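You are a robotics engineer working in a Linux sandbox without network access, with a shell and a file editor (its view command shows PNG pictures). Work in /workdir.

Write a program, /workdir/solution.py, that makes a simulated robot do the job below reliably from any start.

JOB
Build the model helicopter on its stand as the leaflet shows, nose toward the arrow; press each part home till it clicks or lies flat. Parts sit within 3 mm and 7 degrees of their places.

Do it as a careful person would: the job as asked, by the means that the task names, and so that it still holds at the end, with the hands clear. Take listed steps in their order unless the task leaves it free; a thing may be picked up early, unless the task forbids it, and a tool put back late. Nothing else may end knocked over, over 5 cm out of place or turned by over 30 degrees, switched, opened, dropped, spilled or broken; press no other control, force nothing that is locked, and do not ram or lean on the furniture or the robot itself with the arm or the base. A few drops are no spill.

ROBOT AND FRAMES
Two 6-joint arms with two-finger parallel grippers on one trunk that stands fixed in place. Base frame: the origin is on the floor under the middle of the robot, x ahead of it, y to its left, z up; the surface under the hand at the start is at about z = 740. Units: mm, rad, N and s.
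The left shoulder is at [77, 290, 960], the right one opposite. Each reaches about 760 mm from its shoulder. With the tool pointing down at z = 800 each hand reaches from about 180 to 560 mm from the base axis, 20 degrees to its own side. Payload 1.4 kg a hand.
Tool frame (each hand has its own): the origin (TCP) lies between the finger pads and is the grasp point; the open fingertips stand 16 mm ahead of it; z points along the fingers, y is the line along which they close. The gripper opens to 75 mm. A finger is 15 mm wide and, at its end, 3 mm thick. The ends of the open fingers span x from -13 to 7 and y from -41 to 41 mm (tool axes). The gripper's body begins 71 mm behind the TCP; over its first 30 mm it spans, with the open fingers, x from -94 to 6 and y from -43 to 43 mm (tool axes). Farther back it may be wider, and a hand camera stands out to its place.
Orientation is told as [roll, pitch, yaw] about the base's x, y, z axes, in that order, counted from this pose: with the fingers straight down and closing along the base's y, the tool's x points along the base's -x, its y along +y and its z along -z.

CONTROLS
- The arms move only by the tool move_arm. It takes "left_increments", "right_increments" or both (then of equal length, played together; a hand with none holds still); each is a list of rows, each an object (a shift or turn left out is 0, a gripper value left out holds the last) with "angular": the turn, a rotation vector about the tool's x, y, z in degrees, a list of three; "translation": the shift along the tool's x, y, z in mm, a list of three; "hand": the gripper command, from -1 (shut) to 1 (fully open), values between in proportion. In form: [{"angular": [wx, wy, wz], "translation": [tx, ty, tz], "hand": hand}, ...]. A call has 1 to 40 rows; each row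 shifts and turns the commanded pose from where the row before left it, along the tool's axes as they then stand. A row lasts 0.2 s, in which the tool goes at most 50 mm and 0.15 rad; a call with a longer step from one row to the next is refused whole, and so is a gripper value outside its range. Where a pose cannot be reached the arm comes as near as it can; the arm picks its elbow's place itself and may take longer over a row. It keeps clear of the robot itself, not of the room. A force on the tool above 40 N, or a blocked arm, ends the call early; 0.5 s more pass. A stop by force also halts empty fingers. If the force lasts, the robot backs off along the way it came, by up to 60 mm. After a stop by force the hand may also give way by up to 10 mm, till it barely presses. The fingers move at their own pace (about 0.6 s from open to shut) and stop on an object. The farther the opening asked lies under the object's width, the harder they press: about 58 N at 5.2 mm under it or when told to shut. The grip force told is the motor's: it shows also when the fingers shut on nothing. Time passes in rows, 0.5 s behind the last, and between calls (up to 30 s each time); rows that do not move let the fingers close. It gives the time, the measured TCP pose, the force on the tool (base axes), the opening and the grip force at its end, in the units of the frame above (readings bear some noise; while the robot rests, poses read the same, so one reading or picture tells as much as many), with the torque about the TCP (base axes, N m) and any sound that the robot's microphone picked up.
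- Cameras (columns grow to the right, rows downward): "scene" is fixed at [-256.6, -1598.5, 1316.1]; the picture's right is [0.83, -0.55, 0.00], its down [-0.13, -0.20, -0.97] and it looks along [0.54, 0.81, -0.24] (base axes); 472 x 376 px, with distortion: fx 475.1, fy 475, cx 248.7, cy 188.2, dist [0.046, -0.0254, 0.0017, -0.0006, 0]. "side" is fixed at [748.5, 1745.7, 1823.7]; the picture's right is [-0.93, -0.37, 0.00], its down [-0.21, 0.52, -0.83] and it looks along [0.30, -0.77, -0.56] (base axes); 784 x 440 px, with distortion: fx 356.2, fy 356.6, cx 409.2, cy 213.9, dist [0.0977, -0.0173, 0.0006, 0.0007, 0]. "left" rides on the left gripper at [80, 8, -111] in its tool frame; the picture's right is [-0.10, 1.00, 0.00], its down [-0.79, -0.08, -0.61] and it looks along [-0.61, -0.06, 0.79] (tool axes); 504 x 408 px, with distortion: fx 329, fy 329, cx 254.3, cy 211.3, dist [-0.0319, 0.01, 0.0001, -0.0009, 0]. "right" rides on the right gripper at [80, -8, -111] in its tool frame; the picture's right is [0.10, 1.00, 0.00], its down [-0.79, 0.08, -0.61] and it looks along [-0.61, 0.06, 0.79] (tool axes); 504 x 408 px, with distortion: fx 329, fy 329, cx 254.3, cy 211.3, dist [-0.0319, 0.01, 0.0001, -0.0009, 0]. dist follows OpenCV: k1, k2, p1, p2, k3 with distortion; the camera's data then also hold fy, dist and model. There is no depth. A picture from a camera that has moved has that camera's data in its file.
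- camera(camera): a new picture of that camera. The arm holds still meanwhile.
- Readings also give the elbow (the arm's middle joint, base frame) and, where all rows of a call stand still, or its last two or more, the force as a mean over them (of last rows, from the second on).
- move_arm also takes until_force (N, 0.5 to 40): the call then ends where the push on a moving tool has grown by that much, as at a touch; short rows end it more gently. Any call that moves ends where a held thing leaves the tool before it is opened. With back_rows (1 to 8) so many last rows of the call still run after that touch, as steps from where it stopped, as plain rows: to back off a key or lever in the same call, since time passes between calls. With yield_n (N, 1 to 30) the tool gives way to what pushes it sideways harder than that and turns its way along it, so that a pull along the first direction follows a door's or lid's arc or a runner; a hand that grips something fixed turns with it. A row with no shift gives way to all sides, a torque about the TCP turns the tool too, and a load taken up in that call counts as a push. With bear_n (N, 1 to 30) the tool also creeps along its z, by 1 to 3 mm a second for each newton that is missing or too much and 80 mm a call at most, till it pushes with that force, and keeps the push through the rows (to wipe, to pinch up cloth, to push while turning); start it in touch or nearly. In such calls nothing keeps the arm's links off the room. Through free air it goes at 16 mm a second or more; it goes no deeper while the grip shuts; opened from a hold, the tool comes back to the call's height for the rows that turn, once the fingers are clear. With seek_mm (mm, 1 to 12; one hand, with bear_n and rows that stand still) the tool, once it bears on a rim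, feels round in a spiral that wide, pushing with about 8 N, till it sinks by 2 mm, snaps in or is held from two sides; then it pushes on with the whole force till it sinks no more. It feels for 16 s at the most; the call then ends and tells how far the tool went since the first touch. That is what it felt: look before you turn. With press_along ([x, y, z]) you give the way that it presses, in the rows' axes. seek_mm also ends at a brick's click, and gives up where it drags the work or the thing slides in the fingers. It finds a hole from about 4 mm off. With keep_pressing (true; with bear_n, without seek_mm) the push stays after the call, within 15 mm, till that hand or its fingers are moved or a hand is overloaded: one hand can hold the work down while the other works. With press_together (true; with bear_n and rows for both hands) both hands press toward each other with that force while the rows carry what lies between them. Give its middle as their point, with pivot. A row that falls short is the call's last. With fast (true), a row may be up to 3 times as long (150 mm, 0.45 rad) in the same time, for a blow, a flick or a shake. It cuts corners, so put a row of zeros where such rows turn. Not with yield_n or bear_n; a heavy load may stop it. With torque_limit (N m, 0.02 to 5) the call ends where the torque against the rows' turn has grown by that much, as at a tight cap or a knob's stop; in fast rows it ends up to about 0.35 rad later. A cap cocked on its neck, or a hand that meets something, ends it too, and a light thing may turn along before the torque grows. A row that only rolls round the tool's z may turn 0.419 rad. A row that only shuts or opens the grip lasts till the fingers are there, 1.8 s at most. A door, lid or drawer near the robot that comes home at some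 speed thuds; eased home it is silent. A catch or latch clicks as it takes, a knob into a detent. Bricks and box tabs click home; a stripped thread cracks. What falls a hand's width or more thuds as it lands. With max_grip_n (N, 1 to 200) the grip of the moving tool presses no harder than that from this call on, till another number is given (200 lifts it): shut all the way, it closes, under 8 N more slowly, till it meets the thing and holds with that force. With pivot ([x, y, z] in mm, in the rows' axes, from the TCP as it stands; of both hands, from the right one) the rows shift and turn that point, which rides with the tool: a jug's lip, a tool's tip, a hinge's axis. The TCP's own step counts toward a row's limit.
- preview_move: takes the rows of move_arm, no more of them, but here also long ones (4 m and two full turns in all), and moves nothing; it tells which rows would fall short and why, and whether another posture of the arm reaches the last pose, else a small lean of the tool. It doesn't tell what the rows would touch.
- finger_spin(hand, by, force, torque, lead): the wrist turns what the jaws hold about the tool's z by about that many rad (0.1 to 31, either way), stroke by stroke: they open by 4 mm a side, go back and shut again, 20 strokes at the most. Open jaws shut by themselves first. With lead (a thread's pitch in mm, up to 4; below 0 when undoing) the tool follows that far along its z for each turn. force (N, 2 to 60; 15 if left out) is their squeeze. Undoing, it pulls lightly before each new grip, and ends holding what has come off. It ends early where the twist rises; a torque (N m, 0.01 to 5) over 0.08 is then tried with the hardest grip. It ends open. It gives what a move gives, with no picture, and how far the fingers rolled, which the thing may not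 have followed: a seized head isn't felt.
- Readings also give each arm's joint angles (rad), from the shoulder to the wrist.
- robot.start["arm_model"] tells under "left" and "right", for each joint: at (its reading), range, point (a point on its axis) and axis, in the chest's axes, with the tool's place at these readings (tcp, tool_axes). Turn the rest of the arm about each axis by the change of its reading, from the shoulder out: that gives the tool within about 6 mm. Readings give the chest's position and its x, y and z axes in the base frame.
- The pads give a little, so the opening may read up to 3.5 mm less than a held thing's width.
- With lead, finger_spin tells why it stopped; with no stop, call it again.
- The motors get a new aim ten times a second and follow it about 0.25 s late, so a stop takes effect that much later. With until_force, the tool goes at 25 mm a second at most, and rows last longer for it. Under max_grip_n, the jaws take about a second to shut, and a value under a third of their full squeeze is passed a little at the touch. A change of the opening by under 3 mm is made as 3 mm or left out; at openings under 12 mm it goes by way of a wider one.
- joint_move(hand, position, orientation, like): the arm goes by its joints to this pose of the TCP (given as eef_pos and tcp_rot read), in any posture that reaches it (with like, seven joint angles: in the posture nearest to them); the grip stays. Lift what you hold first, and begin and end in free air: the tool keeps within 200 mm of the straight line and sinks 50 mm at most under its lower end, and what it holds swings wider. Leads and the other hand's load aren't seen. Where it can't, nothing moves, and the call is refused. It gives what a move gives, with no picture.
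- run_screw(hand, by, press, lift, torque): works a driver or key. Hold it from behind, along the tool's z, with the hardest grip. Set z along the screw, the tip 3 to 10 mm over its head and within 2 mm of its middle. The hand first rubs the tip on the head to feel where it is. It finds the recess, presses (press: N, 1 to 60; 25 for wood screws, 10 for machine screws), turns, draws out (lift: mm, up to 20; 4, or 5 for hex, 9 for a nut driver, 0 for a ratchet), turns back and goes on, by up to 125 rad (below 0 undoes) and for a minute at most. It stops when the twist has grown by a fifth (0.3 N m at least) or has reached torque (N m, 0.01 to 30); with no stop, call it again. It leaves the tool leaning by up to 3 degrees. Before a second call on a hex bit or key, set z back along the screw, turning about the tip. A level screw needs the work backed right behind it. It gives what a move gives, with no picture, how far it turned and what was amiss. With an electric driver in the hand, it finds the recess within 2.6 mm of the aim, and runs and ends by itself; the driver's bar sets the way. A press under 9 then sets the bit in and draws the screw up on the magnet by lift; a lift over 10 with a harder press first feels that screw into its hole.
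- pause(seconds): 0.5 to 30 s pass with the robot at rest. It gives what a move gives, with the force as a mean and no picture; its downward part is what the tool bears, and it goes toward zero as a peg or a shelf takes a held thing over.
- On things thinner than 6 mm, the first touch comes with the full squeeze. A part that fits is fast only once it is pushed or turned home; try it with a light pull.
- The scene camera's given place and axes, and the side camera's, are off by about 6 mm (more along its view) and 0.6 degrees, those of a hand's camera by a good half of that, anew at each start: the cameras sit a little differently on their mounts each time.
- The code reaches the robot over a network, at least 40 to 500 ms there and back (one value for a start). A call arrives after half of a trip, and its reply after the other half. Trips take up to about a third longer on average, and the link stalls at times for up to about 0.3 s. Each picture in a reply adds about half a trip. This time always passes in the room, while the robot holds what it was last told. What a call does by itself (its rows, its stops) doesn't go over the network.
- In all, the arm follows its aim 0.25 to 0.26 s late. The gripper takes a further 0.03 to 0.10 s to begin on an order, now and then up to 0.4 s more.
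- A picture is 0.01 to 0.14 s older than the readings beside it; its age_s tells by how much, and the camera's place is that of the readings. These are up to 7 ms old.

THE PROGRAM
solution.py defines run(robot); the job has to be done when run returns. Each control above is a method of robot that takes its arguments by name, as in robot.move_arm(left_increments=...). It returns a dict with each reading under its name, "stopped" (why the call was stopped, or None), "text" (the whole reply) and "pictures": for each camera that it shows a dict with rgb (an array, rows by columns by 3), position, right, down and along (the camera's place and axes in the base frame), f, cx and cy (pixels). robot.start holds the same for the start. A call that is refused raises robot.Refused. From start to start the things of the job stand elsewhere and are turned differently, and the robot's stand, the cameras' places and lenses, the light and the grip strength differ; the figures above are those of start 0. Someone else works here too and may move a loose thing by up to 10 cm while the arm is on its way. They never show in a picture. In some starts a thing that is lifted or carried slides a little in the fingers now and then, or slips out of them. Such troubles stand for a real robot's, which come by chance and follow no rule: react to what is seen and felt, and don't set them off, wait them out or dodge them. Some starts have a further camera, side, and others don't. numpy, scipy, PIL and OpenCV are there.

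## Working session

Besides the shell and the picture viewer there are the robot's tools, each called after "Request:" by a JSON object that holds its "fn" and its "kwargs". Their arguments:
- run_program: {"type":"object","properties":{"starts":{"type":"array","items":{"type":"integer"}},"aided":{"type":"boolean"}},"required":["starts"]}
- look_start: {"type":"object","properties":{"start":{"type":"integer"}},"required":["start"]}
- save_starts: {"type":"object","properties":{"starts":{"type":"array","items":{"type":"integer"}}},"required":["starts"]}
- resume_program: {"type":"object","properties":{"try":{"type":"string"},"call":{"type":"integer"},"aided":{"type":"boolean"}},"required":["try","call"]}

Start 0 reads:
time: 0.0
left_eef_pos: [307.1, 128.3, 957.4]
left_tcp_rot: [-0.004, 0.002, -0.002]
left_contact_force: [-0.8, -0.4, 0.6]
left_wrist_torque: [-0.01, -0.03, -0.03]
left_gripper_width: 74.9
left_grasp_force: 0.1
left_joint angles: [0.531, 0.255, 0.0, 1.627, 1.26, 1.567, 0.529]
left_elbow: [135.0, 255.9, 1215.0]
right_eef_pos: [348.8, -186.2, 956.8]
right_tcp_rot: [0.005, 0.0, -0.001]
right_contact_force: [0.4, 0.0, 0.7]
right_wrist_torque: [-0.01, 0.04, 0.01]
right_gripper_width: 74.9
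right_grasp_force: 0.1
right_joint angles: [0.328, 0.305, 0.0, 1.564, 1.271, 1.566, 0.33]
right_elbow: [154.0, -267.9, 1212.1]
chest position: [-0.1, 0.1, 960.1]
chest axes: [[1.0, 0.0, 0.0], [0.0, 1.0, 0.0], [0.0, 0.0, 1.0]]
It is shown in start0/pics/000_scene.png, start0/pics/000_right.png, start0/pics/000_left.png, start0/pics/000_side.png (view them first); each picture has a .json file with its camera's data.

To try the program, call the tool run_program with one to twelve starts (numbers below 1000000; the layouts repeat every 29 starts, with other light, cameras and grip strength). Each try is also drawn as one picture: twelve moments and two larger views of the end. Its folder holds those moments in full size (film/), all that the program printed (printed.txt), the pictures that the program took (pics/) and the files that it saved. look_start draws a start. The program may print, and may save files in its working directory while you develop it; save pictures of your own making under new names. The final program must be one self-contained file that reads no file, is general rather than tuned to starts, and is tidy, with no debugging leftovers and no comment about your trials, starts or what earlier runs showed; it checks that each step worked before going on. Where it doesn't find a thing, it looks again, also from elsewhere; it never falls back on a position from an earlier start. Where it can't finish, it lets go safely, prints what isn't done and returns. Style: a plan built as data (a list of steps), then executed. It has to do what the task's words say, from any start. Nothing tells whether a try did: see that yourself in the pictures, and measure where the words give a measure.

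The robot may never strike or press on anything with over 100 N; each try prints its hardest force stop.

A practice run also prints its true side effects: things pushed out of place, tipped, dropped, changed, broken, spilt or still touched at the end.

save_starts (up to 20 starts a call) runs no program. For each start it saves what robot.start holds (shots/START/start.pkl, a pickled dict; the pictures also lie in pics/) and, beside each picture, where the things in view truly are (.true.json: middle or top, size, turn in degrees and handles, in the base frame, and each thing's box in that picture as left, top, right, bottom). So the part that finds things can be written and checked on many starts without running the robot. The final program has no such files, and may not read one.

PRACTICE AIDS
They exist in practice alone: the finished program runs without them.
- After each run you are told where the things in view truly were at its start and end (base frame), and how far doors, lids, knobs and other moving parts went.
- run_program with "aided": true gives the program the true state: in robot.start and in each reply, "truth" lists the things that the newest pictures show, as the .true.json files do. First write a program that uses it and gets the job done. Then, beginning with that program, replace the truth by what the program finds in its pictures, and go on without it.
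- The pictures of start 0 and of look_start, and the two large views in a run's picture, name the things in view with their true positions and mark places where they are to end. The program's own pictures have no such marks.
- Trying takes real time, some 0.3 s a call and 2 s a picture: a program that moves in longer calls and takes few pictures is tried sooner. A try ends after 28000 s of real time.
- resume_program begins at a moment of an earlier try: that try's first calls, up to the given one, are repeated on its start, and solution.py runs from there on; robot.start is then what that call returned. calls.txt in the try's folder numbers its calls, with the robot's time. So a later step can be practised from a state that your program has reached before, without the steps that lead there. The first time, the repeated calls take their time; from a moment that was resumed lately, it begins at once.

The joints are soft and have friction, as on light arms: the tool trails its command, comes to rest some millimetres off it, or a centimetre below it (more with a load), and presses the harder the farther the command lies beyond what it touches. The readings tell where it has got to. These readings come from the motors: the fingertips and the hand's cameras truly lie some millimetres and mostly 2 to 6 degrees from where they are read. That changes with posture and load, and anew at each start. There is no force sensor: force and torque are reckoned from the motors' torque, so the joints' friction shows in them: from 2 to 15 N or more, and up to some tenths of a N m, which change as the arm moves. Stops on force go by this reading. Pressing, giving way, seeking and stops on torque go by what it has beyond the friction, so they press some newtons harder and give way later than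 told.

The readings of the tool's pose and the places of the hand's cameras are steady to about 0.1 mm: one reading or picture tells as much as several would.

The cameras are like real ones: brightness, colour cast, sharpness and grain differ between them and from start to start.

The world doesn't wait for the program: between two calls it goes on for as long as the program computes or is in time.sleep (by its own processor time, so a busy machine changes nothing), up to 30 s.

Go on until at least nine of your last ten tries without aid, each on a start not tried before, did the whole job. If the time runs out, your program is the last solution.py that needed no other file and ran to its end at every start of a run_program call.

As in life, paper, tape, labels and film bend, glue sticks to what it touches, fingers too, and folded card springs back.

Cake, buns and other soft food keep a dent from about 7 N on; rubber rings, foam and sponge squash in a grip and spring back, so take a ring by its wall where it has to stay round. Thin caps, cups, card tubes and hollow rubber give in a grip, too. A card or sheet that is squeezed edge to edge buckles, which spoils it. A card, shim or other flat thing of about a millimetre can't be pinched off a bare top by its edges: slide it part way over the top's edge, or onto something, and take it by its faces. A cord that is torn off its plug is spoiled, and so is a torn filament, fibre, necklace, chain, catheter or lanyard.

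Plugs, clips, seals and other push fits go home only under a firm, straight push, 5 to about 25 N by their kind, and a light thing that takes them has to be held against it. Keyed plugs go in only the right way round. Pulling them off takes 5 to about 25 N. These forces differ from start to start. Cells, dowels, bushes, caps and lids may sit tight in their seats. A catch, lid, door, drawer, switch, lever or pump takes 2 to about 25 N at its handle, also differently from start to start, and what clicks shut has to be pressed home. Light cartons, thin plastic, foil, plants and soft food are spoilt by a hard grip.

```bash
cd /workdir; ls -laR . | head -50; cat start0/pics/*.json; nproc; free -g; python3 -V
```

```text
.:
total 16
drwxr-xr-x  4 agent agent 4096 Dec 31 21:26 .
drwxr-xr-x 22 root  root  4096 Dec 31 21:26 ..
drwxr-xr-x  2 agent agent 4096 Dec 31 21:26 pics
drwxr-xr-x  3 agent agent 4096 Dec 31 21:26 start0

./pics:
total 8
drwxr-xr-x 2 agent agent 4096 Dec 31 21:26 .
drwxr-xr-x 4 agent agent 4096 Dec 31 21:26 ..

./start0:
total 12
drwxr-xr-x 3 agent agent 4096 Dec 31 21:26 .
drwxr-xr-x 4 agent agent 4096 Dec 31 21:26 ..
drwxr-xr-x 2 agent agent 4096 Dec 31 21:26 pics

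./start0/pics:
total 1344
drwxr-xr-x 2 agent agent   4096 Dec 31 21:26 .
drwxr-xr-x 3 agent agent   4096 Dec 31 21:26 ..
-rw-r--r-- 1 agent agent    274 Jan  1  1970 000_left.json
-rw-r--r-- 1 agent agent 259890 Jan  1  1970 000_left.png
-rw-r--r-- 1 agent agent    274 Jan  1  1970 000_right.json
-rw-r--r-- 1 agent agent 270162 Jan  1  1970 000_right.png
-rw-r--r-- 1 agent agent    277 Jan  1  1970 000_scene.json
-rw-r--r-- 1 agent agent 300328 Jan  1  1970 000_scene.png
-rw-r--r-- 1 agent agent    276 Jan  1  1970 000_side.json
-rw-r--r-- 1 agent agent 515101 Jan  1  1970 000_side.png
{"position": [227.6, 137.3, 1068.1], "right": [0.1013, 0.9948, -0.0033], "down": [0.7874, -0.0782, 0.6114], "along": [0.608, -0.0646, -0.7913], "f": 329.0, "cx": 254.3, "cy": 211.3, "fy": 329.0, "dist": [-0.0319, 0.01, 0.0001, -0.0009, 0], "model": "radial", "age_s": 0.098}{"position": [267.6, -194.6, 1069.1], "right": [-0.0935, 0.9957, 0.0054], "down": [0.7866, 0.0706, 0.6134], "along": [0.6103, 0.0616, -0.7898], "f": 329.0, "cx": 254.3, "cy": 211.3, "fy": 329.0, "dist": [-0.0319, 0.01, 0.0001, -0.0009, 0], "model": "radial", "age_s": 0.104}{"position": [-256.6, -1598.5, 1316.1], "right": [0.8342, -0.5514, 0.0], "down": [-0.1325, -0.2004, -0.9707], "along": [0.5352, 0.8098, -0.2402], "f": 475.1, "cx": 248.7, "cy": 188.2, "fy": 475.0, "dist": [0.046, -0.0254, 0.0017, -0.0006, 0], "model": "radial", "age_s": 0.113}{"position": [748.5, 1745.7, 1823.7], "right": [-0.9303, -0.3668, 0.0], "down": [-0.2057, 0.5217, -0.8279], "along": [0.3037, -0.7702, -0.5608], "f": 356.2, "cx": 409.2, "cy": 213.9, "fy": 356.6, "dist": [0.0977, -0.0173, 0.0006, 0.0007, 0], "model": "radial", "age_s": 0.097}2
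               total        used        free      shared  buff/cache   available
Mem:               3           0           3           0           0           3
Swap:              0           0           0
Python 3.13.15
```

View /workdir/start0/pics/000_scene.png

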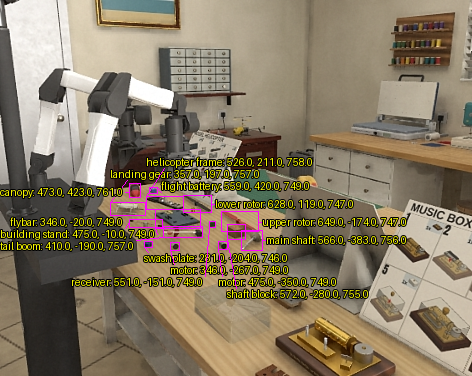

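View /workdir/start0/pics/000_right.png

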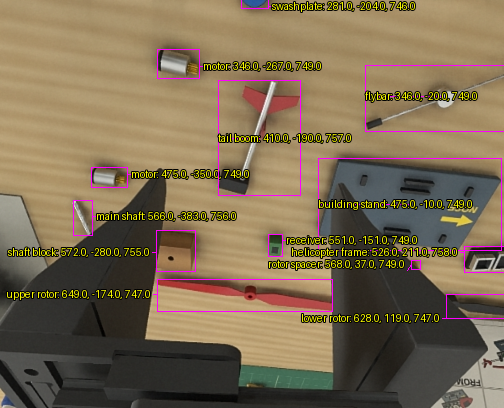

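View /workdir/start0/pics/000_left.png

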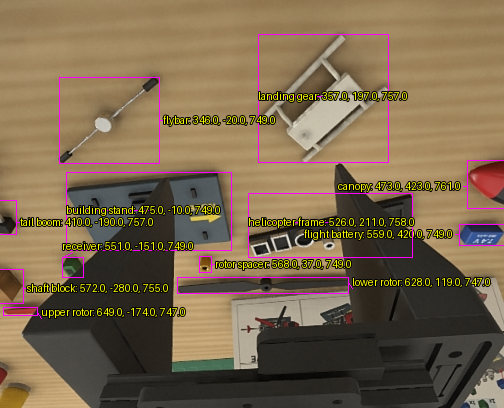

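View /workdir/start0/pics/000_side.png

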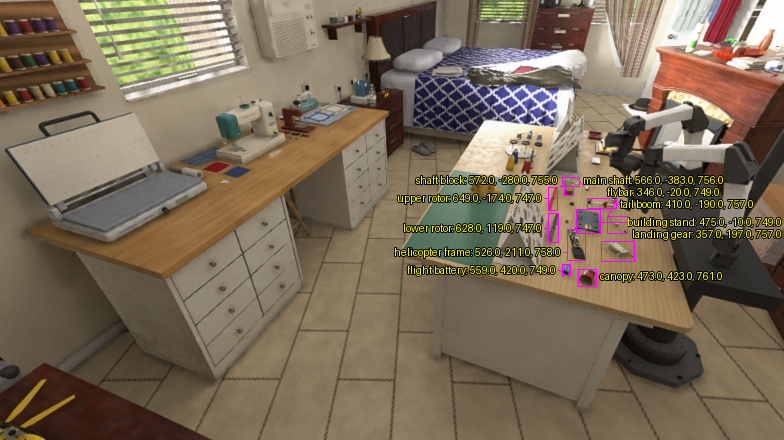

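Request:
{"fn": "save_starts", "kwargs": {"starts": [0,1,2,3,4,5,6,7,8,9,10,11,12,13,14,15,16,17,18,19]}}

```text
shots/0: start.pkl, pics/000_scene.true.json, pics/000_right.true.json, pics/000_left.true.json, pics/000_side.true.json
shots/1: start.pkl, pics/000_scene.true.json, pics/000_right.true.json, pics/000_left.true.json, pics/000_side.true.json
shots/2: start.pkl, pics/000_scene.true.json, pics/000_right.true.json, pics/000_left.true.json, pics/000_side.true.json
shots/3: start.pkl, pics/000_scene.true.json, pics/000_right.true.json, pics/000_left.true.json, pics/000_side.true.json
shots/4: start.pkl, pics/000_scene.true.json, pics/000_right.true.json, pics/000_left.true.json, pics/000_side.true.json
shots/5: start.pkl, pics/000_scene.true.json, pics/000_right.true.json, pics/000_left.true.json, pics/000_side.true.json
shots/6: start.pkl, pics/000_scene.true.json, pics/000_right.true.json, pics/000_left.true.json, pics/000_side.true.json
shots/7: start.pkl, pics/000_scene.true.json, pics/000_right.true.json, pics/000_left.true.json, pics/000_side.true.json
shots/8: start.pkl, pics/000_scene.true.json, pics/000_right.true.json, pics/000_left.true.json, pics/000_side.true.json
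shots/9: start.pkl, pics/000_scene.true.json, pics/000_right.true.json, pics/000_left.true.json, pics/000_side.true.json
shots/10: start.pkl, pics/000_scene.true.json, pics/000_right.true.json, pics/000_left.true.json, pics/000_side.true.json
shots/11: start.pkl, pics/000_scene.true.json, pics/000_right.true.json, pics/000_left.true.json, pics/000_side.true.json
shots/12: start.pkl, pics/000_scene.true.json, pics/000_right.true.json, pics/000_left.true.json, pics/000_side.true.json
shots/13: start.pkl, pics/000_scene.true.json, pics/000_right.true.json, pics/000_left.true.json, pics/000_side.true.json
shots/14: start.pkl, pics/000_scene.true.json, pics/000_right.true.json, pics/000_left.true.json, pics/000_side.true.json
shots/15: start.pkl, pics/000_scene.true.json, pics/000_right.true.json, pics/000_left.true.json, pics/000_side.true.json
shots/16: start.pkl, pics/000_scene.true.json, pics/000_right.true.json, pics/000_left.true.json, pics/000_side.true.json
shots/17: start.pkl, pics/000_scene.true.json, pics/000_right.true.json, pics/000_left.true.json, pics/000_side.true.json
shots/18: start.pkl, pics/000_scene.true.json, pics/000_right.true.json, pics/000_left.true.json, pics/000_side.true.json
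shots/19: start.pkl, pics/000_scene.true.json, pics/000_right.true.json, pics/000_left.true.json, pics/000_side.true.json
```

Request:
{"fn": "look_start", "kwargs": {"start": 1}}

```text
time: 0.0
left_eef_pos: [336.6, 252.4, 957.6]
left_tcp_rot: [0.0, 0.007, 0.002]
left_contact_force: [-0.4, -0.4, -0.5]
left_wrist_torque: [-0.03, 0.04, 0.02]
left_gripper_width: 74.9
left_grasp_force: 0.0
left_joint angles: [0.147, 0.208, 0.0, 1.686, 1.255, 1.569, 0.148]
left_elbow: [134.0, 289.0, 1217.8]
right_eef_pos: [286.9, -425.3, 955.6]
right_tcp_rot: [-0.012, -0.002, -0.002]
right_contact_force: [-0.1, 1.1, -0.1]
right_wrist_torque: [0.0, 0.0, 0.0]
right_gripper_width: 74.9
right_grasp_force: 0.1
right_joint angles: [-0.428, 0.098, 0.0, 1.819, 1.218, 1.583, -0.426]
right_elbow: [102.1, -319.2, 1223.2]
chest position: [0.1, 0.2, 959.9]
chest axes: [[1.0, 0.0, 0.0], [0.0, 1.0, 0.0], [0.0, 0.0, 1.0]]
pictures: runs/002_start1/pics/000_scene.png, runs/002_start1/pics/000_right.png, runs/002_start1/pics/000_left.png, runs/002_start1/pics/000_side.png
```

```bash
cd /workdir; ls shots/0 shots/0/pics; for c in left right scene side; do echo $c; cat shots/0/pics/000_$c.true.json; echo; done; python3 -c "
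import pickle
d=pickle.load(open('shots/0/start.pkl','rb'))
for k,v in d.items():
    if k=='pictures':
        for c,p in v.items(): print(c,{a:(b if a!='rgb' else b.shape) for a,b in p.items()})
    else: print(k,repr(v))
"; pip list 2>/dev/null
```

```text
shots/0:
pics
start.pkl

shots/0/pics:
000_left.json
000_left.png
000_left.true.json
000_right.json
000_right.png
000_right.true.json
000_scene.json
000_scene.png
000_scene.true.json
000_side.json
000_side.png
000_side.true.json
left
{"time_s": 0.0, "things": [{"name": "building stand", "centre": [475.0, -10.0, 749.0], "size": [180.0, 104.0, 19.0], "yaw": -90.0, "tilt": 0, "foot_top_z": [740.0, 759.0], "box": [66, 172, 231, 250]}, {"name": "flight battery", "centre": [559.0, 420.0, 749.0], "size": [46.0, 24.0, 18.0], "yaw": -98.0, "tilt": 0, "foot_top_z": [740.0, 758.0], "box": [459, 224, 504, 245]}, {"name": "swashplate", "centre": [281.0, -204.0, 746.0], "size": [25.0, 25.0, 12.0], "yaw": 137.0, "tilt": 0, "foot_top_z": [740.0, 752.0]}, {"name": "lower rotor", "centre": [628.0, 119.0, 747.0], "size": [268.0, 26.0, 14.0], "yaw": -93.0, "tilt": 0, "foot_top_z": [740.0, 754.0], "box": [177, 277, 348, 293]}, {"name": "rotor spacer", "centre": [568.0, 37.0, 749.0], "size": [15.0, 15.0, 18.0], "yaw": -140.0, "tilt": 0, "foot_top_z": [740.0, 758.0], "box": [199, 256, 211, 272]}, {"name": "upper rotor", "centre": [649.0, -174.0, 747.0], "size": [268.0, 26.0, 14.0], "yaw": -93.0, "tilt": 0, "foot_top_z": [740.0, 754.0], "box": [3, 307, 37, 315]}, {"name": "landing gear", "centre": [357.0, 197.0, 757.0], "size": [111.0, 74.0, 34.0], "yaw": 132.0, "tilt": 0, "foot_top_z": [740.0, 774.0], "box": [258, 34, 388, 162]}, {"name": "helicopter frame", "centre": [526.0, 211.0, 758.0], "size": [214.0, 47.0, 36.0], "yaw": -80.0, "tilt":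 0, "foot_top_z": [740.0, 776.0], "box": [248, 193, 412, 257]}, {"name": "motor", "centre": [346.0, -267.0, 749.0], "size": [19.0, 19.0, 35.0], "yaw": 82.0, "tilt": 90, "foot_top_z": [740.0, 759.0]}, {"name": "motor", "centre": [475.0, -350.0, 749.0], "size": [19.0, 19.0, 35.0], "yaw": 86.0, "tilt": 90, "foot_top_z": [740.0, 759.0]}, {"name": "main shaft", "centre": [566.0, -383.0, 756.0], "size": [48.0, 48.0, 107.0], "yaw": 164.0, "tilt": 105, "foot_top_z": [715.0, 798.0]}, {"name": "receiver", "centre": [551.0, -151.0, 749.0], "size": [16.0, 22.0, 18.0], "yaw": 91.0, "tilt": 0, "foot_top_z": [740.0, 758.0], "box": [62, 257, 83, 277]}, {"name": "tail boom", "centre": [410.0, -190.0, 757.0], "size": [130.0, 40.0, 50.0], "yaw": 169.0, "tilt": 90, "foot_top_z": [728.0, 786.0], "box": [-10, 200, 16, 234]}, {"name": "canopy", "centre": [473.0, 423.0, 761.0], "size": [93.0, 47.0, 43.0], "yaw": 73.0, "tilt": 0, "foot_top_z": [740.0, 783.0], "box": [467, 160, 517, 208]}, {"name": "flybar", "centre": [346.0, -20.0, 749.0], "size": [144.0, 16.0, 18.0], "yaw": 119.0, "tilt": 0, "foot_top_z": [740.0, 758.0], "box": [59, 77, 159, 163]}, {"name": "shaft block", "centre": [572.0, -280.0, 755.0], "size": [50.0, 40.0, 30.0], "yaw": -90.0, "tilt": 0, "foot_top_z": [740.0, 770.0], "box": [-10, 269, 23, 303]}]}
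right
{"time_s": 0.0, "things": [{"name": "building stand", "centre": [475.0, -10.0, 749.0], "size": [180.0, 104.0, 19.0], "yaw": -90.0, "tilt": 0, "foot_top_z": [740.0, 759.0], "box": [318, 158, 501, 250]}, {"name": "flight battery", "centre": [559.0, 420.0, 749.0], "size": [46.0, 24.0, 18.0], "yaw": -98.0, "tilt": 0, "foot_top_z": [740.0, 758.0]}, {"name": "swashplate", "centre": [281.0, -204.0, 746.0], "size": [25.0, 25.0, 12.0], "yaw": 137.0, "tilt": 0, "foot_top_z": [740.0, 752.0], "box": [241, -3, 268, 8]}, {"name": "lower rotor", "centre": [628.0, 119.0, 747.0], "size": [268.0, 26.0, 14.0], "yaw": -93.0, "tilt": 0, "foot_top_z": [740.0, 754.0], "box": [446, 294, 517, 318]}, {"name": "rotor spacer", "centre": [568.0, 37.0, 749.0], "size": [15.0, 15.0, 18.0], "yaw": -140.0, "tilt": 0, "foot_top_z": [740.0, 758.0], "box": [411, 260, 420, 269]}, {"name": "upper rotor", "centre": [649.0, -174.0, 747.0], "size": [268.0, 26.0, 14.0], "yaw": -93.0, "tilt": 0, "foot_top_z": [740.0, 754.0], "box": [157, 279, 332, 311]}, {"name": "landing gear", "centre": [357.0, 197.0, 757.0], "size": [111.0, 74.0, 34.0], "yaw": 132.0, "tilt": 0, "foot_top_z": [740.0, 774.0]}, {"name": "helicopter frame", "centre": [526.0, 211.0, 758.0], "size": [214.0, 47.0, 36.0], "yaw": -80.0, "tilt": 0, "foot_top_z": [740.0, 776.0], "box": [464, 246, 517, 272]}, {"name": "motor", "centre": [346.0, -267.0, 749.0], "size": [19.0, 19.0, 35.0], "yaw": 82.0, "tilt": 90, "foot_top_z": [740.0, 759.0], "box": [157, 49, 199, 78]}, {"name": "motor", "centre": [475.0, -350.0, 749.0], "size": [19.0, 19.0, 35.0], "yaw": 86.0, "tilt": 90, "foot_top_z": [740.0, 759.0], "box": [91, 167, 127, 187]}, {"name": "main shaft", "centre": [566.0, -383.0, 756.0], "size": [48.0, 48.0, 107.0], "yaw": 164.0, "tilt": 105, "foot_top_z":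 [715.0, 798.0], "box": [73, 200, 92, 235]}, {"name": "receiver", "centre": [551.0, -151.0, 749.0], "size": [16.0, 22.0, 18.0], "yaw": 91.0, "tilt": 0, "foot_top_z": [740.0, 758.0], "box": [268, 234, 282, 256]}, {"name": "tail boom", "centre": [410.0, -190.0, 757.0], "size": [130.0, 40.0, 50.0], "yaw": 169.0, "tilt": 90, "foot_top_z": [728.0, 786.0], "box": [218, 80, 300, 195]}, {"name": "canopy", "centre": [473.0, 423.0, 761.0], "size": [93.0, 47.0, 43.0], "yaw": 73.0, "tilt": 0, "foot_top_z": [740.0, 783.0]}, {"name": "flybar", "centre": [346.0, -20.0, 749.0], "size": [144.0, 16.0, 18.0], "yaw": 119.0, "tilt": 0, "foot_top_z": [740.0, 758.0], "box": [365, 65, 517, 131]}, {"name": "shaft block", "centre": [572.0, -280.0, 755.0], "size": [50.0, 40.0, 30.0], "yaw": -90.0, "tilt": 0, "foot_top_z": [740.0, 770.0], "box": [156, 230, 195, 271]}]}
scene
{"time_s": 0.0, "things": [{"name": "building stand", "centre": [475.0, -10.0, 749.0], "size": [180.0, 104.0, 19.0], "yaw": -90.0, "tilt": 0, "foot_top_z": [740.0, 759.0], "box": [155, 209, 200, 228]}, {"name": "flight battery", "centre": [559.0, 420.0, 749.0], "size": [46.0, 24.0, 18.0], "yaw": -98.0, "tilt": 0, "foot_top_z": [740.0, 758.0], "box": [149, 187, 157, 193]}, {"name": "swashplate", "centre": [281.0, -204.0, 746.0], "size": [25.0, 25.0, 12.0], "yaw": 137.0, "tilt": 0, "foot_top_z": [740.0, 752.0], "box": [144, 241, 152, 247]}, {"name": "lower rotor", "centre": [628.0, 119.0, 747.0], "size": [268.0, 26.0, 14.0], "yaw": -93.0, "tilt": 0, "foot_top_z": [740.0, 754.0], "box": [183, 195, 211, 212]}, {"name": "rotor spacer", "centre": [568.0, 37.0, 749.0], "size": [15.0, 15.0, 18.0], "yaw": -140.0, "tilt": 0, "foot_top_z": [740.0, 758.0]}, {"name": "upper rotor", "centre": [649.0, -174.0, 747.0], "size": [268.0, 26.0, 14.0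], "yaw": -93.0, "tilt": 0, "foot_top_z": [740.0, 754.0], "box": [221, 211, 258, 231]}, {"name": "landing gear", "centre": [357.0, 197.0, 757.0], "size": [111.0, 74.0, 34.0], "yaw": 132.0, "tilt": 0, "foot_top_z": [740.0, 774.0], "box": [110, 202, 145, 215]}, {"name": "helicopter frame", "centre": [526.0, 211.0, 758.0], "size": [214.0, 47.0, 36.0], "yaw": -80.0, "tilt": 0, "foot_top_z": [740.0, 776.0], "box": [146, 196, 183, 209]}, {"name": "motor", "centre": [346.0, -267.0, 749.0], "size": [19.0, 19.0, 35.0], "yaw": 82.0, "tilt": 90, "foot_top_z": [740.0, 759.0], "box": [170, 242, 179, 250]}, {"name": "motor", "centre": [475.0, -350.0, 749.0], "size": [19.0, 19.0, 35.0], "yaw": 86.0, "tilt": 90, "foot_top_z": [740.0, 759.0], "box": [218, 241, 227, 249]}, {"name": "main shaft", "centre": [566.0, -383.0, 756.0], "size": [48.0, 48.0, 107.0], "yaw": 164.0, "tilt": 105, "foot_top_z": [715.0, 798.0], "box": [241, 230, 262, 250]}, {"name": "receiver", "centre": [551.0, -151.0, 749.0], "size": [16.0, 22.0, 18.0], "yaw": 91.0, "tilt": 0, "foot_top_z": [740.0, 758.0], "box": [209, 221, 215, 227]}, {"name": "tail boom", "centre": [410.0, -190.0, 757.0], "size": [130.0, 40.0, 50.0], "yaw": 169.0, "tilt": 90, "foot_top_z": [728.0, 786.0], "box": [163, 226, 202, 237]}, {"name": "canopy", "centre": [473.0, 423.0, 761.0], "size": [93.0, 47.0, 43.0], "yaw": 73.0, "tilt": 0, "foot_top_z": [740.0, 783.0], "box": [129, 183, 140, 197]}, {"name": "flybar", "centre": [346.0, -20.0, 749.0], "size": [144.0, 16.0, 18.0], "yaw": 119.0, "tilt": 0, "foot_top_z": [740.0, 758.0], "box": [129, 219, 162, 227]}, {"name": "shaft block", "centre": [572.0, -280.0, 755.0], "size": [50.0, 40.0, 30.0], "yaw": -90.0, "tilt": 0, "foot_top_z": [740.0, 770.0], "box": [227, 224, 245, 239]}]}
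side
{"time_s": 0.0, "things": [{"name": "building stand", "centre": [475.0, -10.0, 749.0], "size": [180.0, 104.0, 19.0], "yaw": -90.0, "tilt": 0, "foot_top_z": [740.0, 759.0], "box": [576, 209, 600, 233]}, {"name": "flight battery", "centre": [559.0, 420.0, 749.0], "size": [46.0, 24.0, 18.0], "yaw": -98.0, "tilt": 0, "foot_top_z": [740.0, 758.0], "box": [562, 264, 570, 275]}, {"name": "swashplate", "centre": [281.0, -204.0, 746.0], "size": [25.0, 25.0, 12.0], "yaw": 137.0, "tilt": 0, "foot_top_z": [740.0, 752.0]}, {"name": "lower rotor", "centre": [628.0, 119.0, 747.0], "size": [268.0, 26.0, 14.0], "yaw": -93.0, "tilt": 0, "foot_top_z": [740.0, 754.0], "box": [548, 213, 558, 242]}, {"name": "rotor spacer", "centre": [568.0, 37.0, 749.0], "size": [15.0, 15.0, 18.0], "yaw": -140.0, "tilt": 0, "foot_top_z": [740.0, 758.0]}, {"name": "upper rotor", "centre": [649.0, -174.0, 747.0], "size": [268.0, 26.0, 14.0], "yaw": -93.0, "tilt": 0, "foot_top_z": [740.0, 754.0], "box": [548, 187, 557, 210]}, {"name": "landing gear", "centre": [357.0, 197.0, 757.0], "size": [111.0, 74.0, 34.0], "yaw": 132.0, "tilt": 0, "foot_top_z": [740.0, 774.0], "box": [601, 241, 634, 261]}, {"name": "helicopter frame", "centre": [526.0, 211.0, 758.0], "size": [214.0, 47.0, 36.0], "yaw": -80.0, "tilt": 0, "foot_top_z": [740.0, 776.0], "box": [567, 229, 585, 260]}, {"name": "motor", "centre": [346.0, -267.0, 749.0], "size": [19.0, 19.0, 35.0], "yaw": 82.0, "tilt": 90, "foot_top_z": [740.0, 759.0]}, {"name": "motor", "centre": [475.0, -350.0, 749.0], "size": [19.0, 19.0, 35.0], "yaw": 86.0, "tilt": 90, "foot_top_z": [740.0, 759.0]}, {"name": "main shaft", "centre": [566.0, -383.0, 756.0], "size": [48.0, 48.0, 107.0], "yaw": 164.0, "tilt": 105, "foot_top_z": [715.0, 798.0], "box": [562, 177, 579, 186]}, {"name":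 "receiver", "centre": [551.0, -151.0, 749.0], "size": [16.0, 22.0, 18.0], "yaw": 91.0, "tilt": 0, "foot_top_z": [740.0, 758.0]}, {"name": "tail boom", "centre": [410.0, -190.0, 757.0], "size": [130.0, 40.0, 50.0], "yaw": 169.0, "tilt": 90, "foot_top_z": [728.0, 786.0], "box": [587, 198, 616, 208]}, {"name": "canopy", "centre": [473.0, 423.0, 761.0], "size": [93.0, 47.0, 43.0], "yaw": 73.0, "tilt": 0, "foot_top_z": [740.0, 783.0], "box": [578, 269, 596, 286]}, {"name": "flybar", "centre": [346.0, -20.0, 749.0], "size": [144.0, 16.0, 18.0], "yaw": 119.0, "tilt": 0, "foot_top_z": [740.0, 758.0], "box": [607, 216, 627, 233]}, {"name": "shaft block", "centre": [572.0, -280.0, 755.0], "size": [50.0, 40.0, 30.0], "yaw": -90.0, "tilt": 0, "foot_top_z": [740.0, 770.0], "box": [564, 186, 573, 195]}]}
stopped None
text 'time: 0.0\nleft_eef_pos: [307.1, 128.3, 957.4]\nleft_tcp_rot: [-0.004, 0.002, -0.002]\nleft_contact_force: [-0.8, -0.4, 0.6]\nleft_wrist_torque: [-0.01, -0.03, -0.03]\nleft_gripper_width: 74.9\nleft_grasp_force: 0.1\nleft_joint angles: [0.531, 0.255, 0.0, 1.627, 1.26, 1.567, 0.529]\nleft_elbow: [135.0, 255.9, 1215.0]\nright_eef_pos: [348.8, -186.2, 956.8]\nright_tcp_rot: [0.005, 0.0, -0.001]\nright_contact_force: [0.4, 0.0, 0.7]\nright_wrist_torque: [-0.01, 0.04, 0.01]\nright_gripper_width: 74.9\nright_grasp_force: 0.1\nright_joint angles: [0.328, 0.305, 0.0, 1.564, 1.271, 1.566, 0.33]\nright_elbow: [154.0, -267.9, 1212.1]\nchest position: [-0.1, 0.1, 960.1]\nchest axes: [[1.0, 0.0, 0.0], [0.0, 1.0, 0.0], [0.0, 0.0, 1.0]]'
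time 0.0
left_eef_pos [307.1, 128.3, 957.4]
left_tcp_rot [-0.004, 0.002, -0.002]
left_contact_force [-0.8, -0.4, 0.6]
left_wrist_torque [-0.01, -0.03, -0.03]
left_gripper_width 74.9
left_grasp_force 0.1
left_joint angles [0.531, 0.255, 0.0, 1.627, 1.26, 1.567, 0.529]
left_elbow [135.0, 255.9, 1215.0]
right_eef_pos [348.8, -186.2, 956.8]
right_tcp_rot [0.005, 0.0, -0.001]
right_contact_force [0.4, 0.0, 0.7]
right_wrist_torque [-0.01, 0.04, 0.01]
right_gripper_width 74.9
right_grasp_force 0.1
right_joint angles [0.328, 0.305, 0.0, 1.564, 1.271, 1.566, 0.33]
right_elbow [154.0, -267.9, 1212.1]
chest position [-0.1, 0.1, 960.1]
chest axes [[1.0, 0.0, 0.0], [0.0, 1.0, 0.0], [0.0, 0.0, 1.0]]
scene {'position': array([ -256.6, -1598.5,  1316.1]), 'right': array([ 0.8342, -0.5514,  0.    ]), 'down': array([-0.1325, -0.2004, -0.9707]), 'along': array([ 0.5352,  0.8098, -0.2402]), 'f': 475.1, 'cx': 248.7, 'cy': 188.2, 'fy': 475.0, 'dist': array([ 0.046 , -0.0254,  0.0017, -0.0006,  0.    ]), 'model': 'radial', 'age_s': 0.113, 'rgb': (376, 472, 3)}
right {'position': array([ 267.6, -194.6, 1069.1]), 'right': array([-0.0935,  0.9957,  0.0054]), 'down': array([0.7866, 0.0706, 0.6134]), 'along': array([ 0.6103,  0.0616, -0.7898]), 'f': 329.0, 'cx': 254.3, 'cy': 211.3, 'fy': 329.0, 'dist': array([-0.0319,  0.01  ,  0.0001, -0.0009,  0.    ]), 'model': 'radial', 'age_s': 0.104, 'rgb': (408, 504, 3)}
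left {'position': array([ 227.6,  137.3, 1068.1]), 'right': array([ 0.1013,  0.9948, -0.0033]), 'down': array([ 0.7874, -0.0782,  0.6114]), 'along': array([ 0.608 , -0.0646, -0.7913]), 'f': 329.0, 'cx': 254.3, 'cy': 211.3, 'fy': 329.0, 'dist': array([-0.0319,  0.01  ,  0.0001, -0.0009,  0.    ]), 'model': 'radial', 'age_s': 0.098, 'rgb': (408, 504, 3)}
side {'position': array([ 748.5, 1745.7, 1823.7]), 'right': array([-0.9303, -0.3668,  0.    ]), 'down': array([-0.2057,  0.5217, -0.8279]), 'along': array([ 0.3037, -0.7702, -0.5608]), 'f': 356.2, 'cx': 409.2, 'cy': 213.9, 'fy': 356.6, 'dist': array([ 0.0977, -0.0173,  0.0006,  0.0007,  0.    ]), 'model': 'radial', 'age_s': 0.097, 'rgb': (440, 784, 3)}
arm_model {'left': {'at': [0.53075, 0.25464, 0.0, 1.62717, 1.25943, 1.56713, 0.52883], 'range': [[-2.58309, 3.01942], [-1.53589, 2.05949], [0.0, 0.0], [0.03491, 3.05433], [-1.53589, 1.53589], [0.03491, 3.10669], [-2.05949, 2.05949]], 'point': [[60.0, 300.0, -40.9], [77.2, 289.9, 0.0], [77.2, 289.9, 0.0], [134.6, 256.2, 255.5], [351.6, 128.8, 237.6], [385.7, 108.8, 163.6], [351.5, 128.7, 128.3]], 'axis': [[0.0, 0.0, -1.0], [0.5062, 0.8624, 0.0], [0.0, 0.0, 0.0], [0.5062, 0.8624, 0.0], [0.5062, 0.8624, 0.0], [0.8624, -0.5062, 0.0003], [0.0016, 0.0033, 1.0]], 'slides': [False, False, False, False, False, False, False], 'tcp': [307.3, 128.4, -2.6], 'tool_axes': [[-1.0, 0.002, 0.0016], [0.002, 1.0, -0.0033], [-0.0016, -0.0033, -1.0]]}, 'right': {'at': [0.32742, 0.30491, 0.0, 1.56416, 1.27025, 1.56608, 0.32987], 'range': [[-2.58309, 3.01942], [-1.53589, 2.05949], [0.0, 0.0], [0.03491, 3.05433], [-1.53589, 1.53589], [0.03491, 3.10669], [-2.05949, 2.05949]], 'point': [[60.0, -300.0, -40.9], [78.9, -293.5, 0.0], [78.9, -293.5, 0.0], [154.0, -268.1, 251.8], [392.4, -187.1, 237.2], [430.0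, -174.3, 163.3], [392.6, -186.8, 127.9]], 'axis': [[0.0, 0.0, 1.0], [-0.3217, 0.9469, 0.0], [0.0, 0.0, 0.0], [-0.3217, 0.9469, 0.0], [-0.3217, 0.9469, 0.0], [-0.9469, -0.3217, -0.0024], [0.0007, 0.0052, -1.0]], 'slides': [False, False, False, False, False, False, False], 'tcp': [348.7, -186.1, -3.2], 'tool_axes': [[-1.0, 0.0024, -0.0007], [0.0024, 1.0, 0.0052], [0.0007, 0.0052, -1.0]]}}
```

View /workdir/runs/002_start1/pics/000_left.png

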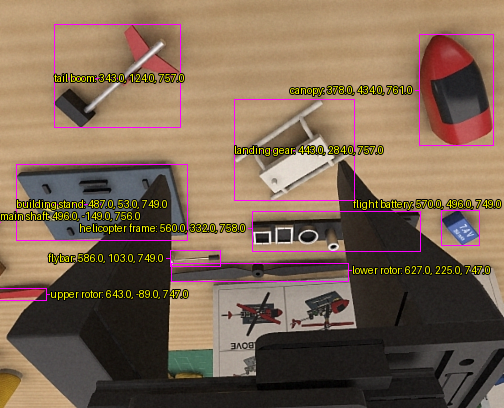

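View /workdir/runs/002_start1/pics/000_scene.png

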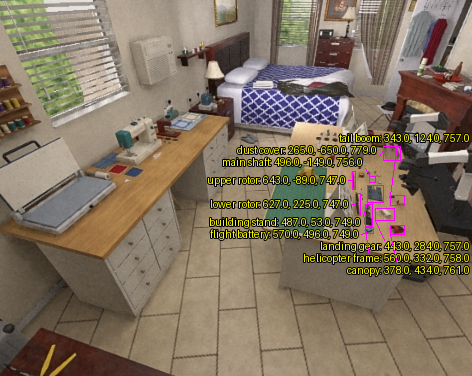

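Request:
{"fn": "save_starts", "kwargs": {"starts": [20,21,22,23,24,25,26,27,28,29,30,31,32,33,34,35,36,37,38,39]}}

```text
shots/20: start.pkl, pics/000_scene.true.json, pics/000_right.true.json, pics/000_left.true.json, pics/000_side.true.json
shots/21: start.pkl, pics/000_scene.true.json, pics/000_right.true.json, pics/000_left.true.json, pics/000_side.true.json
shots/22: start.pkl, pics/000_scene.true.json, pics/000_right.true.json, pics/000_left.true.json, pics/000_side.true.json
shots/23: start.pkl, pics/000_scene.true.json, pics/000_right.true.json, pics/000_left.true.json, pics/000_side.true.json
shots/24: start.pkl, pics/000_scene.true.json, pics/000_right.true.json, pics/000_left.true.json, pics/000_side.true.json
shots/25: start.pkl, pics/000_scene.true.json, pics/000_right.true.json, pics/000_left.true.json, pics/000_side.true.json
shots/26: start.pkl, pics/000_scene.true.json, pics/000_right.true.json, pics/000_left.true.json, pics/000_side.true.json
shots/27: start.pkl, pics/000_scene.true.json, pics/000_right.true.json, pics/000_left.true.json, pics/000_side.true.json
shots/28: start.pkl, pics/000_scene.true.json, pics/000_right.true.json, pics/000_left.true.json, pics/000_side.true.json
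shots/29: start.pkl, pics/000_scene.true.json, pics/000_right.true.json, pics/000_left.true.json, pics/000_side.true.json
shots/30: start.pkl, pics/000_scene.true.json, pics/000_right.true.json, pics/000_left.true.json, pics/000_side.true.json
shots/31: start.pkl, pics/000_scene.true.json, pics/000_right.true.json, pics/000_left.true.json, pics/000_side.true.json
shots/32: start.pkl, pics/000_scene.true.json, pics/000_right.true.json, pics/000_left.true.json, pics/000_side.true.json
shots/33: start.pkl, pics/000_scene.true.json, pics/000_right.true.json, pics/000_left.true.json, pics/000_side.true.json
shots/34: start.pkl, pics/000_scene.true.json, pics/000_right.true.json, pics/000_left.true.json, pics/000_side.true.json
shots/35: start.pkl, pics/000_scene.true.json, pics/000_right.true.json, pics/000_left.true.json, pics/000_side.true.json
shots/36: start.pkl, pics/000_scene.true.json, pics/000_right.true.json, pics/000_left.true.json, pics/000_side.true.json
shots/37: start.pkl, pics/000_scene.true.json, pics/000_right.true.json, pics/000_left.true.json, pics/000_side.true.json
shots/38: start.pkl, pics/000_scene.true.json, pics/000_right.true.json, pics/000_left.true.json, pics/000_side.true.json
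shots/39: start.pkl, pics/000_scene.true.json, pics/000_right.true.json, pics/000_left.true.json, pics/000_side.true.json
```

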